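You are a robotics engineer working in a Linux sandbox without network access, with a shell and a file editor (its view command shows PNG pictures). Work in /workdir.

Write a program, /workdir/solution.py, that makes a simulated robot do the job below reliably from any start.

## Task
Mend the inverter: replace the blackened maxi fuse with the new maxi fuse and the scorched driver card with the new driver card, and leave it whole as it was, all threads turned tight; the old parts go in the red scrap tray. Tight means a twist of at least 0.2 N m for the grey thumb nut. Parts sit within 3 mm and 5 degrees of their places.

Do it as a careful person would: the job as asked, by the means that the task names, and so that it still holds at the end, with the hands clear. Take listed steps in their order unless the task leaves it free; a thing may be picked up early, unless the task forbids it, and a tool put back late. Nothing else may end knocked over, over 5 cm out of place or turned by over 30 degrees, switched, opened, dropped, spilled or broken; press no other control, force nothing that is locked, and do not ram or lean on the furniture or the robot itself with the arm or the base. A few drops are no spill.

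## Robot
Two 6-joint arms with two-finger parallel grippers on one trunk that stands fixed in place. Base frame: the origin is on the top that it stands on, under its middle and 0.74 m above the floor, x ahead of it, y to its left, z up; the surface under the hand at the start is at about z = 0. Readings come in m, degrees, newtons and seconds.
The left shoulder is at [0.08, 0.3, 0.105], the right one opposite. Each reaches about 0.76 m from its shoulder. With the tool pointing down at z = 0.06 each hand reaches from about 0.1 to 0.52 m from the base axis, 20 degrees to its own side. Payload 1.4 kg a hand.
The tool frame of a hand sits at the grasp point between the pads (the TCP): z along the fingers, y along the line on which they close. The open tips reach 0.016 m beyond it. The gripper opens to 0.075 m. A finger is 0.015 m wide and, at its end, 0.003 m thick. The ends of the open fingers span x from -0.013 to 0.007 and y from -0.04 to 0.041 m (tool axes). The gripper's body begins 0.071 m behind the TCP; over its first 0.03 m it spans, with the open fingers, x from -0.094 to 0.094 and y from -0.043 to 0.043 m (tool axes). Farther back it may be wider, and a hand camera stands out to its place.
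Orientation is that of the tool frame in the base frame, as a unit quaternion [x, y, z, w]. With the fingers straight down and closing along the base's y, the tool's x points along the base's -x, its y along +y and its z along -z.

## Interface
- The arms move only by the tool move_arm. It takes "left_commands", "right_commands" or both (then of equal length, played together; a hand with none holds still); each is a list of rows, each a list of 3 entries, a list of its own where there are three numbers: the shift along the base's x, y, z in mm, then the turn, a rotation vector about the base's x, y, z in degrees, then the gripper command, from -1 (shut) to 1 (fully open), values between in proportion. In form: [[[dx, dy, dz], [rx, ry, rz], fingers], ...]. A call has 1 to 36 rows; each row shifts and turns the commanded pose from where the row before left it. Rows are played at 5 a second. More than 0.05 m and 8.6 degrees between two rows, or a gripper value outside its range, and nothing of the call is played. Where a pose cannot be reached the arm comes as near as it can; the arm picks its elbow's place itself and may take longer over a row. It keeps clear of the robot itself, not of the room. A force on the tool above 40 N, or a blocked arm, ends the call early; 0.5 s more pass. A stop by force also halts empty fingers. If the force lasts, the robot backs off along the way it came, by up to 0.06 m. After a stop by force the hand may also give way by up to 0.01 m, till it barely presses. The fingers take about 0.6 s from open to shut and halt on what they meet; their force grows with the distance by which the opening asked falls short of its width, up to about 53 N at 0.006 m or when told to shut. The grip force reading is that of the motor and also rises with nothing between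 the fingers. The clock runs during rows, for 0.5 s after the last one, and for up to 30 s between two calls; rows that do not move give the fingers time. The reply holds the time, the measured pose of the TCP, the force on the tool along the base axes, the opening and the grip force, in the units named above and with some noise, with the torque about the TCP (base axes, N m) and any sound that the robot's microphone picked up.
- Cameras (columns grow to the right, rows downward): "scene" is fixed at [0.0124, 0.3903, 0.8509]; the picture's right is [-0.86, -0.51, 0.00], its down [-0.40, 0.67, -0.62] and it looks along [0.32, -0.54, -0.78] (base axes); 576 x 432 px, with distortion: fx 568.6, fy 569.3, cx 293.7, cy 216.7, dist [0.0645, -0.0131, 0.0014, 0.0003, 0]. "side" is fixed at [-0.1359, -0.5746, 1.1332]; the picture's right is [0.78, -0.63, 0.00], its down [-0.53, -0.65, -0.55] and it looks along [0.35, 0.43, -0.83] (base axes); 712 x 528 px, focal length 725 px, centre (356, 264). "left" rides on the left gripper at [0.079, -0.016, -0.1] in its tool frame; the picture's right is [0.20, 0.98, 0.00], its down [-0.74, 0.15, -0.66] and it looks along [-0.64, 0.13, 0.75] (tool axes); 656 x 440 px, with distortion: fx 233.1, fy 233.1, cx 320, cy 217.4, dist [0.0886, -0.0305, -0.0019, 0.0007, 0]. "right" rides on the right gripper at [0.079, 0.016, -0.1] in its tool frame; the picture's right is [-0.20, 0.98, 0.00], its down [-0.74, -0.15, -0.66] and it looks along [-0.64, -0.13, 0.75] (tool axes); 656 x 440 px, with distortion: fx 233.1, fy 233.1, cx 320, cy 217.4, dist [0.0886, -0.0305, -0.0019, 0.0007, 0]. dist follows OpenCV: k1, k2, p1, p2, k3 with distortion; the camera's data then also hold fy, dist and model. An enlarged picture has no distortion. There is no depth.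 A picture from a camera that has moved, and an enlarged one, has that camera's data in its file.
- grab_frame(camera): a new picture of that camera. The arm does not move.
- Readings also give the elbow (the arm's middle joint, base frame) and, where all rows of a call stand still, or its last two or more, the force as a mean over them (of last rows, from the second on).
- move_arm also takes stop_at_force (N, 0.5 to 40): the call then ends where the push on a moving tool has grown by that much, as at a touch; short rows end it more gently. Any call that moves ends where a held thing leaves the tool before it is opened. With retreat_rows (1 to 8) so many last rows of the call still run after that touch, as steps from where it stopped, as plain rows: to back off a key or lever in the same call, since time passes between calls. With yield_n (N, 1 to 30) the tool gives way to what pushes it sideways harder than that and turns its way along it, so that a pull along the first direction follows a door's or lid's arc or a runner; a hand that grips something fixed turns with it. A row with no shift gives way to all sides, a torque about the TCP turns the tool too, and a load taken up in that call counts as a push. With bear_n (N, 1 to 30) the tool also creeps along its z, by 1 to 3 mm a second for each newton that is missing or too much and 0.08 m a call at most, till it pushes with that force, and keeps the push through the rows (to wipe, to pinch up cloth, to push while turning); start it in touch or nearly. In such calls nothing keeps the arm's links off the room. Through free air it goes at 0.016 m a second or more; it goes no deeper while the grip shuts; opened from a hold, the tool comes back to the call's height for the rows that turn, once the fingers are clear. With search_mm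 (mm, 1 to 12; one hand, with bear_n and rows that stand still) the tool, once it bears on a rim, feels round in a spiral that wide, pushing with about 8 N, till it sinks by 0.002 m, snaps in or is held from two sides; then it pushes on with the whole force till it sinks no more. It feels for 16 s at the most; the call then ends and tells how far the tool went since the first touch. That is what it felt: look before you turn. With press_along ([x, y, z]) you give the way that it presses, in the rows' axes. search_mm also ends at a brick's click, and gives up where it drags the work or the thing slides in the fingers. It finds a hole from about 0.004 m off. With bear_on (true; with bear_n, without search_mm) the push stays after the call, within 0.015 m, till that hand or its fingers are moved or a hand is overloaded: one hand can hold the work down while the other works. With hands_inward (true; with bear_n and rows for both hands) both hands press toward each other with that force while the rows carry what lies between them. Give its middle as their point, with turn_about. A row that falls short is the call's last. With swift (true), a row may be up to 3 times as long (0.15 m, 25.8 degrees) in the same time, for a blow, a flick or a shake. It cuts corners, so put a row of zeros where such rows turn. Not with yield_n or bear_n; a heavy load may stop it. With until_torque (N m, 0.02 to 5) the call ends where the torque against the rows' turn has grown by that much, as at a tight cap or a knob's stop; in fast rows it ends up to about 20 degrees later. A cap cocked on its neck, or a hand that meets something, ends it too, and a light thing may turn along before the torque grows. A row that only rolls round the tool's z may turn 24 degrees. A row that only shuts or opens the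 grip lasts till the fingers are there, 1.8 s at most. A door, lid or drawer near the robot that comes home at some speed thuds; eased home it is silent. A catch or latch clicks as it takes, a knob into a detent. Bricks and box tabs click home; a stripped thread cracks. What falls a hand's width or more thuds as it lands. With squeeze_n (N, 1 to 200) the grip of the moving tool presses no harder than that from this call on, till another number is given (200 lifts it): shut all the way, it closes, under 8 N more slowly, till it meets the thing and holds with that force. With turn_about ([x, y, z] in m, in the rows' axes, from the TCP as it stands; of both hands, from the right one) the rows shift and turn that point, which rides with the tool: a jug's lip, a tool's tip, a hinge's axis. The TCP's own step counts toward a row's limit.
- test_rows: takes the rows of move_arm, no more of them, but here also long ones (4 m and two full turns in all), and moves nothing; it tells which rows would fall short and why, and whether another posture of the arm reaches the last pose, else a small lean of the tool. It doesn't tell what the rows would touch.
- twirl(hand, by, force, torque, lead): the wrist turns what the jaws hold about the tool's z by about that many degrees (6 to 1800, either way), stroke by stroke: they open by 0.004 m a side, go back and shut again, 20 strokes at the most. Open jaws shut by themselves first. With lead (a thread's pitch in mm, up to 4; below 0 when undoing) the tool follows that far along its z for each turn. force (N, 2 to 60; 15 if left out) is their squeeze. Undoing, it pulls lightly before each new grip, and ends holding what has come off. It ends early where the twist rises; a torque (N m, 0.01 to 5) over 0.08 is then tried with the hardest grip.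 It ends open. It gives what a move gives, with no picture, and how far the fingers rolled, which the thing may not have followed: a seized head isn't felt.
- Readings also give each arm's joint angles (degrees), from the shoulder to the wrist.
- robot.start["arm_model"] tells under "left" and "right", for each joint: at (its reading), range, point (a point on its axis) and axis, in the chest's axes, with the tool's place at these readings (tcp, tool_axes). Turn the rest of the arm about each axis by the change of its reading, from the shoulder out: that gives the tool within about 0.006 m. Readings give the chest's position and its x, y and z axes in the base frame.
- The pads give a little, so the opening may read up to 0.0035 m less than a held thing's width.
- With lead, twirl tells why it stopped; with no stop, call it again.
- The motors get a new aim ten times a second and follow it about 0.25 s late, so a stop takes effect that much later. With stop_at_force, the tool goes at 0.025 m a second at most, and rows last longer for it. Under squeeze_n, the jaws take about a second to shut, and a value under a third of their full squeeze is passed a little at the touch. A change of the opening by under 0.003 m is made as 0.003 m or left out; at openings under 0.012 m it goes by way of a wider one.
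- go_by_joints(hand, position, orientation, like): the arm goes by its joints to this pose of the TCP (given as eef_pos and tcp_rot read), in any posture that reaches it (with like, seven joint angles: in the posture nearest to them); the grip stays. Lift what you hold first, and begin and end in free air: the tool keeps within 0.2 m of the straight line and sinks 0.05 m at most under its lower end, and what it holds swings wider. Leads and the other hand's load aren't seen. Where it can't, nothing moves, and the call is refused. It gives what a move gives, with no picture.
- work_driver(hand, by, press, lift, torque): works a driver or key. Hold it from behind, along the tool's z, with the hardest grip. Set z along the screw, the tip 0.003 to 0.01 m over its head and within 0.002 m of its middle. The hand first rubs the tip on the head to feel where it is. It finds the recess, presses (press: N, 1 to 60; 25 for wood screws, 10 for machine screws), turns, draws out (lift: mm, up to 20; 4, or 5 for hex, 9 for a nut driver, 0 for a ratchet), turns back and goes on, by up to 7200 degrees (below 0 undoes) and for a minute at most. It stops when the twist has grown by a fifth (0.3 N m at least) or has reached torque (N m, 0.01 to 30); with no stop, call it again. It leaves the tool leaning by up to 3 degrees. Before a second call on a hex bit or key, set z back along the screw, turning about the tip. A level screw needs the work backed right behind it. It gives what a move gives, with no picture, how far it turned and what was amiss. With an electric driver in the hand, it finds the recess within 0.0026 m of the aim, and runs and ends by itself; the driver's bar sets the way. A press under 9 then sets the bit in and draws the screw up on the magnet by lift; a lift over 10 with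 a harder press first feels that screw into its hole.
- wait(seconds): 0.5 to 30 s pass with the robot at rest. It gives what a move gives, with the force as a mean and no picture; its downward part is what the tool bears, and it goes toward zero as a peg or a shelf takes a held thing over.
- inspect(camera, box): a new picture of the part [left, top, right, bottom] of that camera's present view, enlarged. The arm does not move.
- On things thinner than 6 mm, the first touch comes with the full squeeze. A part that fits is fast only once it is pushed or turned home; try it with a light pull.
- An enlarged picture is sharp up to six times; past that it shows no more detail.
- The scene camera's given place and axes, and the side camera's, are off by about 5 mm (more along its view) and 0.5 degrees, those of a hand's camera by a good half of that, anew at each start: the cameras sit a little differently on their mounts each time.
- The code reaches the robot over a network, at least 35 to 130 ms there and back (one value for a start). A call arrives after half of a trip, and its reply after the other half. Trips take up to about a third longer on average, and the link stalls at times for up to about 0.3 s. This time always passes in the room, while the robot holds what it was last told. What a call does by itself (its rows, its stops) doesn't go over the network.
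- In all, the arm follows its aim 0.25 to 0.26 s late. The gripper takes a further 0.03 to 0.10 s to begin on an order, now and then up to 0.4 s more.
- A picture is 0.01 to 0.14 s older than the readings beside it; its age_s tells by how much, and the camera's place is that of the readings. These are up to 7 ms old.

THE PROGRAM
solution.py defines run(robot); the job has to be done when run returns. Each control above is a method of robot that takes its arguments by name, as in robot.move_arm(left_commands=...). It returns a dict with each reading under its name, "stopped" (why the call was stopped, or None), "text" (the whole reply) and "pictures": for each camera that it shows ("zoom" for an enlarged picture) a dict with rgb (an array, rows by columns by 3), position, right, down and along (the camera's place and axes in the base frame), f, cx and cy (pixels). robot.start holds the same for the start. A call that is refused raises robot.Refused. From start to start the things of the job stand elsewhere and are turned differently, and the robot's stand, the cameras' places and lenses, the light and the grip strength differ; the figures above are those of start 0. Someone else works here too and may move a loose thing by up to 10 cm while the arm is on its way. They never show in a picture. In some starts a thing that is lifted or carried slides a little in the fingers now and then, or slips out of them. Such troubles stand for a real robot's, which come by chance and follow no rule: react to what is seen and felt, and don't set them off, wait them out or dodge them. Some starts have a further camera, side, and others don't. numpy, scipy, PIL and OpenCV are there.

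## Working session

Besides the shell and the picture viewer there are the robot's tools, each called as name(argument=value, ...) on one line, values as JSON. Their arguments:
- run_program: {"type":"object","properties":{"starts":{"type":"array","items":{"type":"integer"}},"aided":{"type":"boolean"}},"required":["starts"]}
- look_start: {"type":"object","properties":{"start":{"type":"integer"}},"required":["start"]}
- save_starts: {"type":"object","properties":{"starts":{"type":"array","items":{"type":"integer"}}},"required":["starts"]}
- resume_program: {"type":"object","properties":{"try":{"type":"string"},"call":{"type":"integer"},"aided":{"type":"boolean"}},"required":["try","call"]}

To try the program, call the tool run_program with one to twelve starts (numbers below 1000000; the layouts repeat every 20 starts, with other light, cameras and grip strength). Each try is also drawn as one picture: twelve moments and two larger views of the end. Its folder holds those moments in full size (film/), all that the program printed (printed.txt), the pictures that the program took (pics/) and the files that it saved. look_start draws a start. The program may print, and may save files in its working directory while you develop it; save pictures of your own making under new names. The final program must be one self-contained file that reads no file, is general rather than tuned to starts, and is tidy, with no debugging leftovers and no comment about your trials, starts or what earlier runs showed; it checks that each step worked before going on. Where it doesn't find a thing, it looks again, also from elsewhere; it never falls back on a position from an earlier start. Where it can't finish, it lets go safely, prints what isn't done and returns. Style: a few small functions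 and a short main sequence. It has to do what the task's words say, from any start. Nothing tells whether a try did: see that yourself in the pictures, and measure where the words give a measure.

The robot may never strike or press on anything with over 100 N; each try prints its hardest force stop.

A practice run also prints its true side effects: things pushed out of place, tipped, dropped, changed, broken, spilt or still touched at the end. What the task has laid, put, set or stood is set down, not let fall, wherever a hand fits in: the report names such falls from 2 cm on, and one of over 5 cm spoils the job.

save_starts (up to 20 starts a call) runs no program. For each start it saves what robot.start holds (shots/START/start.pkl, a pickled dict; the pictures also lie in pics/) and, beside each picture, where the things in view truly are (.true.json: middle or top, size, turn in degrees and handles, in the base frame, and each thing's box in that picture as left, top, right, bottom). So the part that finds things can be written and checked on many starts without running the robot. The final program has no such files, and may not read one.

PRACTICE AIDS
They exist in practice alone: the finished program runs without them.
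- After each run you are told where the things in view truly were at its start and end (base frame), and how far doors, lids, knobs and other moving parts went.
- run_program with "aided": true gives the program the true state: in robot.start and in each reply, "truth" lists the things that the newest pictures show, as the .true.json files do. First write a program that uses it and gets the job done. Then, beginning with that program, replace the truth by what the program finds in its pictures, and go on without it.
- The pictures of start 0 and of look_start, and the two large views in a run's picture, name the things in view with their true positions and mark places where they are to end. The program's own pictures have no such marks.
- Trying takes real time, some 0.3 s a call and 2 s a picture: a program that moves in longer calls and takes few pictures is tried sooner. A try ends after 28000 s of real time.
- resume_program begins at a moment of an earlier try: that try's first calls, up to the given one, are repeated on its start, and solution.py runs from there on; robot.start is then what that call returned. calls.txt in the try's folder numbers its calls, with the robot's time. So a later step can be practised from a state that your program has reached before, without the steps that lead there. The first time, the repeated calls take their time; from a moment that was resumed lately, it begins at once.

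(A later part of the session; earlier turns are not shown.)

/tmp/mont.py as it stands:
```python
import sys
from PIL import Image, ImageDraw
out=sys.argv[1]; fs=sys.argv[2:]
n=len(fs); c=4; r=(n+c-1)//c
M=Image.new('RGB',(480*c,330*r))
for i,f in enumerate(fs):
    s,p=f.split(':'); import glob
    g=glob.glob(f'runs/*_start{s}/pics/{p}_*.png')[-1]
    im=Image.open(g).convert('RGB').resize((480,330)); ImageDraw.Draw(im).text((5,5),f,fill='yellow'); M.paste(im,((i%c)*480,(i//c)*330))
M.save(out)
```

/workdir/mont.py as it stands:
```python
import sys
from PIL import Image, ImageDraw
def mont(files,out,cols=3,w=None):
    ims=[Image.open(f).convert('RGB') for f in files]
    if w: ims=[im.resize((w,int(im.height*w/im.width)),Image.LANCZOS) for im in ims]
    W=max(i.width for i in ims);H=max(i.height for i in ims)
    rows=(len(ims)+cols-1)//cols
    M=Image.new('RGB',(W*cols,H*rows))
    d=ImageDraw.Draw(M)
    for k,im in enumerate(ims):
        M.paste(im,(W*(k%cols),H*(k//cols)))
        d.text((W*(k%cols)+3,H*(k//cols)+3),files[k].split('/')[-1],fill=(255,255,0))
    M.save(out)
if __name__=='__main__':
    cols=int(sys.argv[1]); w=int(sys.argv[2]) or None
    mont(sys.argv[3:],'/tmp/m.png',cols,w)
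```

View /tmp/a.png

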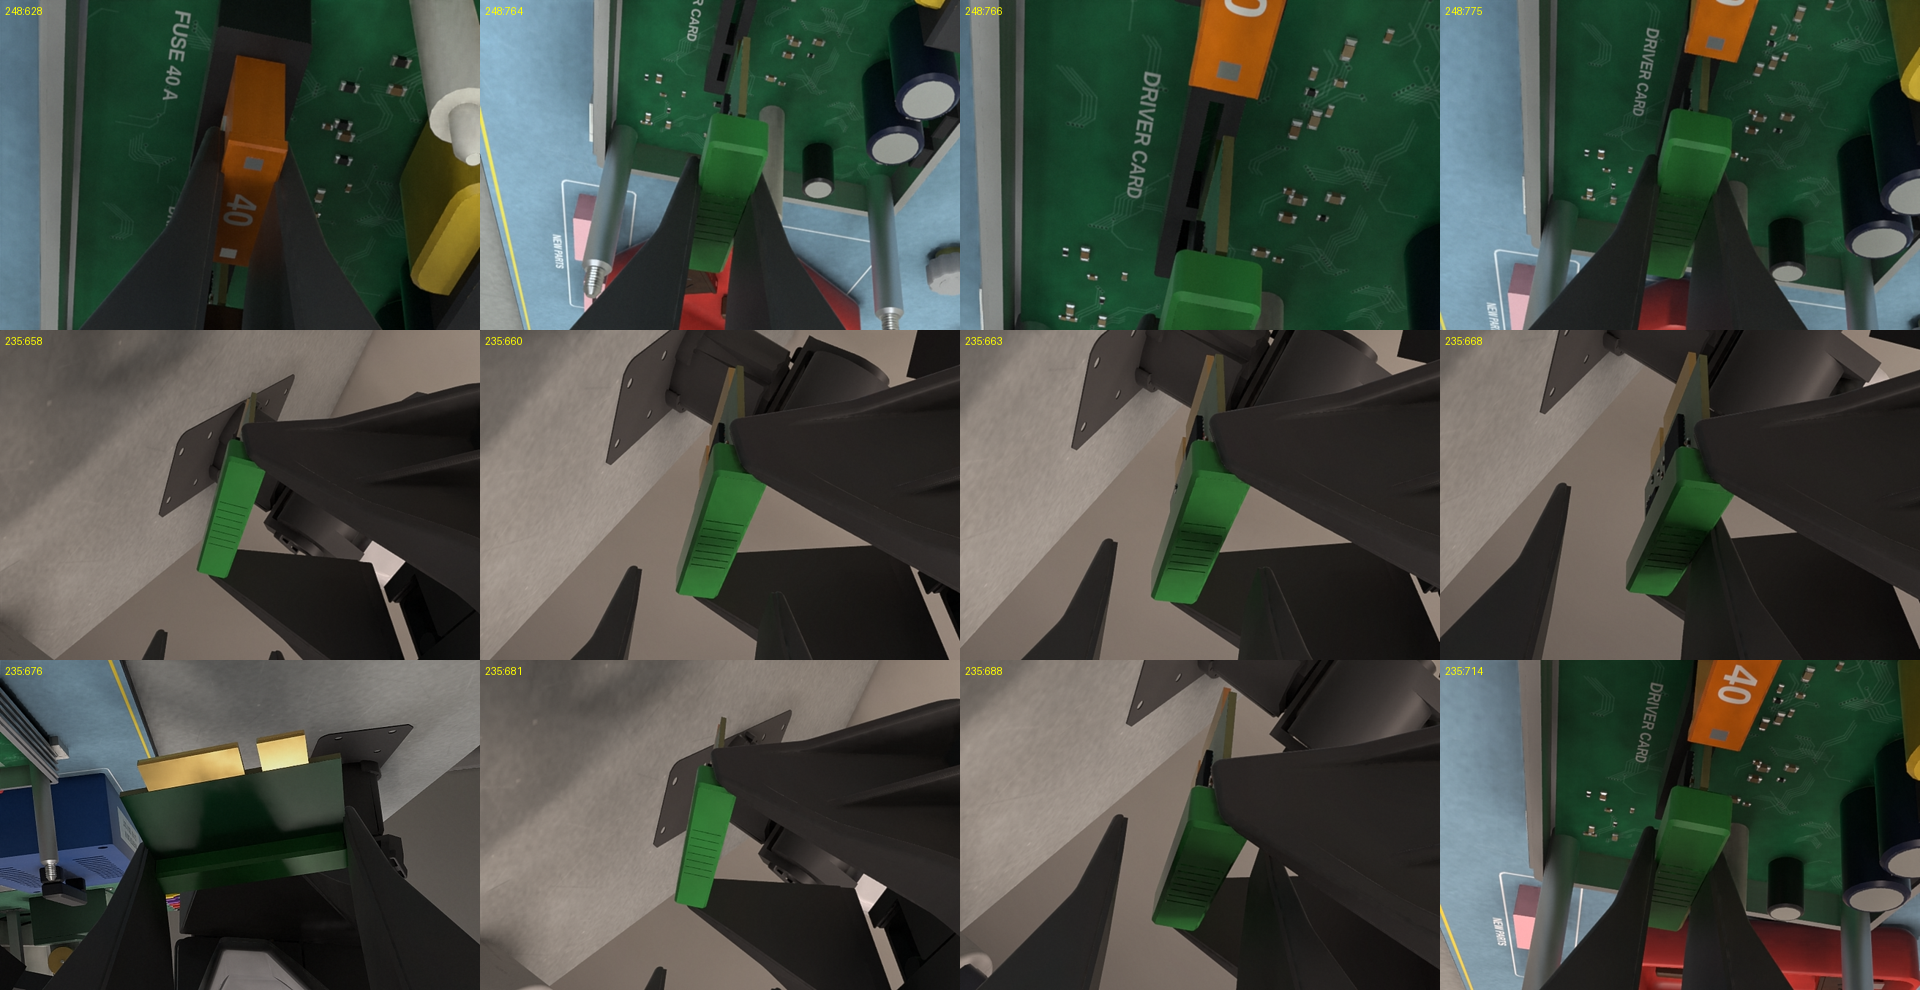

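View /tmp/b.png

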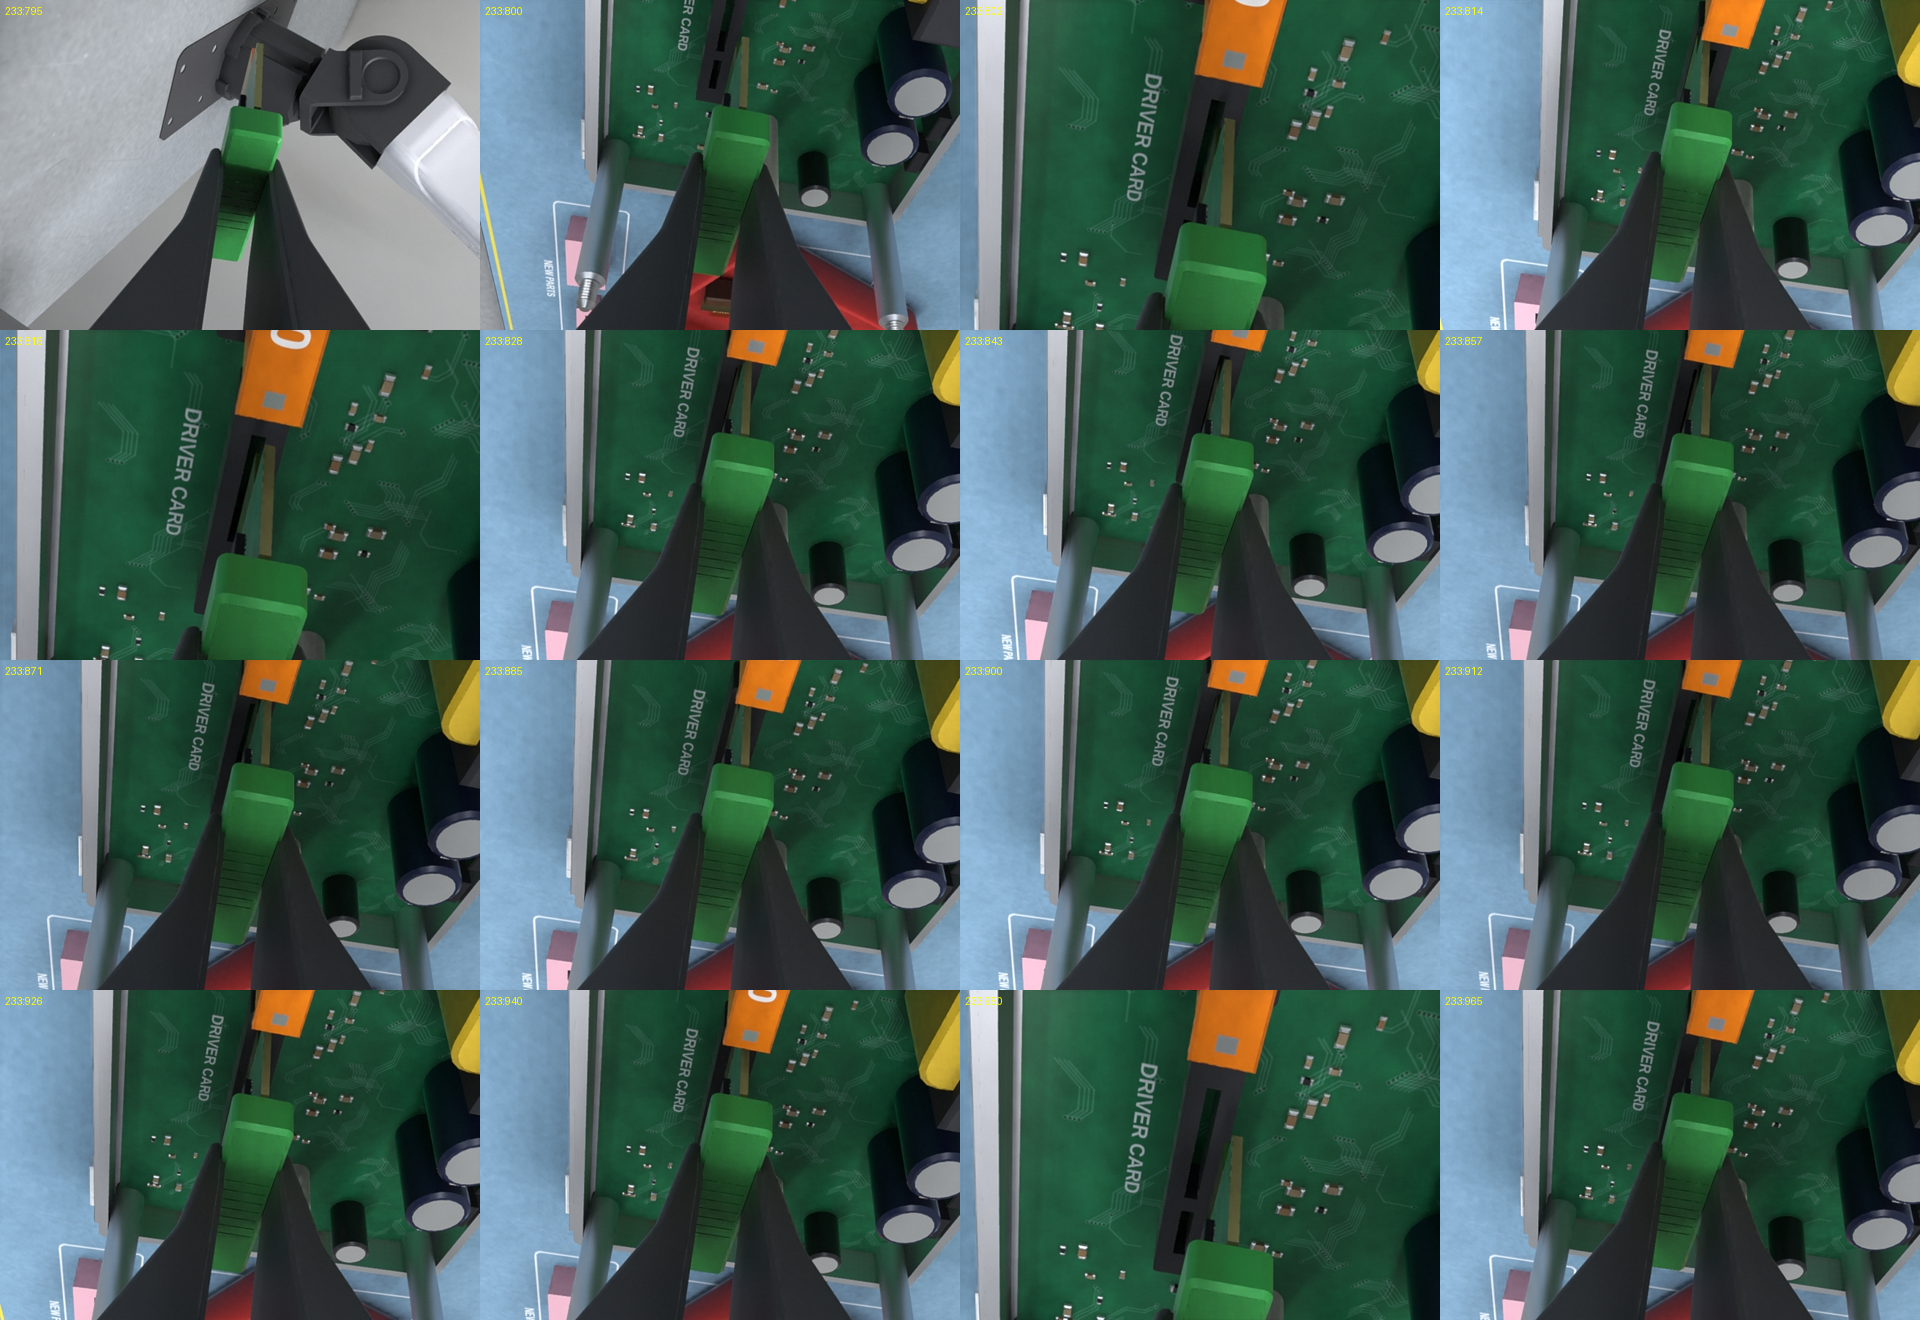

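```bash
cd /workdir; ls runs/050_start233/pics | grep png | sort -n | awk -F_ '$1>380 && $1<500' | tr '\n' ' '; sed -n 420,462p runs/050_start233/calls.txt | tr '\n' ';'; python3 /tmp/mont.py /tmp/a.png 233:444 233:445 233:460 233:461 233:473 233:486 233:490 233:498 233:972 233:973 233:991 233:995
```

```text
444_right.png 445_zoom.png 460_left.png 461_zoom.png 472_left.png 473_zoom.png 485_left.png 486_zoom.png 489_left.png 490_zoom.png 497_left.png 498_zoom.png 420 670.6 s move_arm;421 671.5 s move_arm;422 671.6 s grab_frame;423 671.7 s inspect;424 675.8 s move_arm;425 676.7 s move_arm;426 679.1 s move_arm;427 681.3 s move_arm;428 682.1 s go_by_joints;429 682.9 s go_by_joints;430 683.6 s go_by_joints;431 684.6 s move_arm;432 685.7 s move_arm;433 688.4 s move_arm;434 688.4 s grab_frame;435 688.5 s inspect;436 691.7 s move_arm;437 693.0 s move_arm;438 693.1 s grab_frame;439 693.2 s inspect;440 695.1 s move_arm;441 696.3 s move_arm;442 697.5 s move_arm;443 698.6 s move_arm;444 700.4 s move_arm;445 701.4 s move_arm;446 701.4 s grab_frame;447 701.5 s inspect;448 705.5 s move_arm;449 706.7 s move_arm;450 707.9 s move_arm;451 710.1 s move_arm;452 710.1 s grab_frame;453 710.3 s inspect;454 711.9 s move_arm;455 713.1 s move_arm;456 714.3 s move_arm;457 716.2 s move_arm;458 717.2 s move_arm;459 718.6 s move_arm;460 721.1 s move_arm;461 722.5 s move_arm;462 722.5 s grab_frame;- Order: old fuse out, new fuse in, old card out, new card in.
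```

View /tmp/a.png

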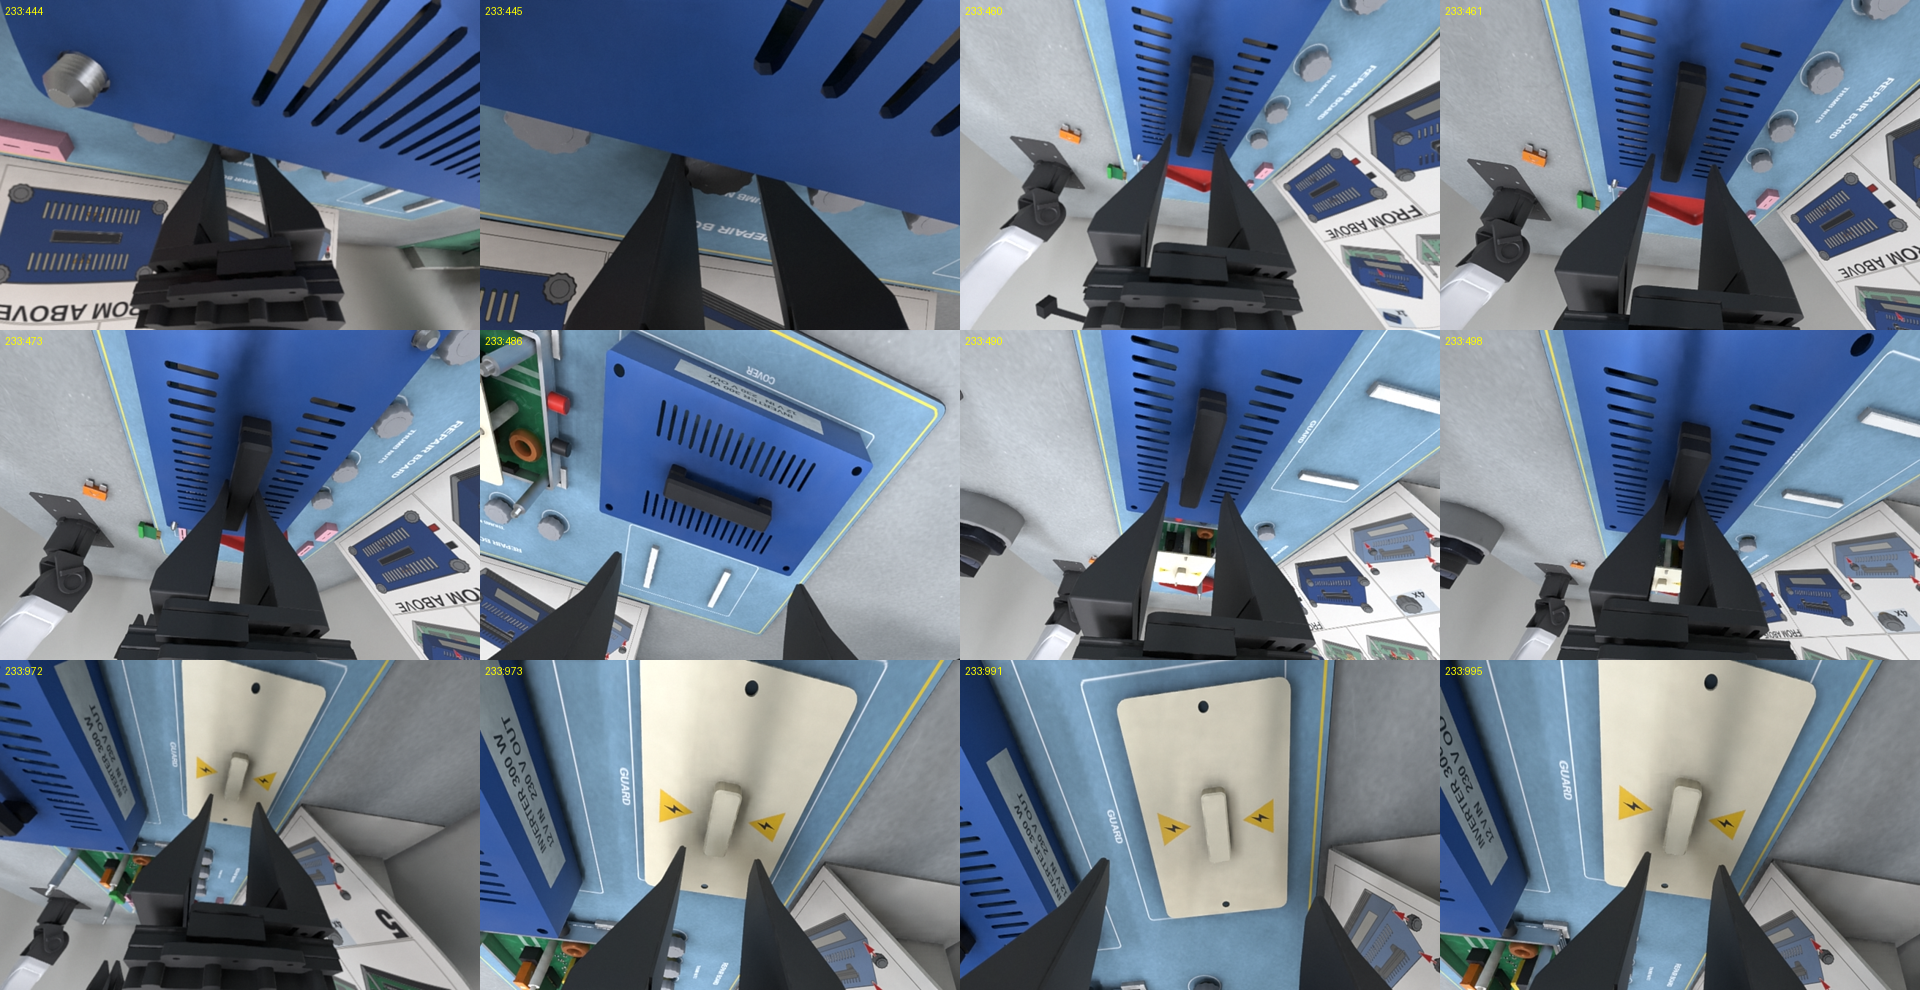

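```bash
cd /workdir; cmp solution.py runs/050_start250/solution.py && echo "identical to the tested file"; python3 -m py_compile solution.py && echo compiles; grep -n -E "open\(|truth|pickle|imwrite|\.save\(" solution.py; grep -n "print(" solution.py
```

```text
identical to the tested file
compiles
1881:            print(f'Trouble: {trouble}.')
1932:    print('Not done: ' + ', '.join(step[0] for step in steps) + '.' if steps else 'The inverter is mended.')
```

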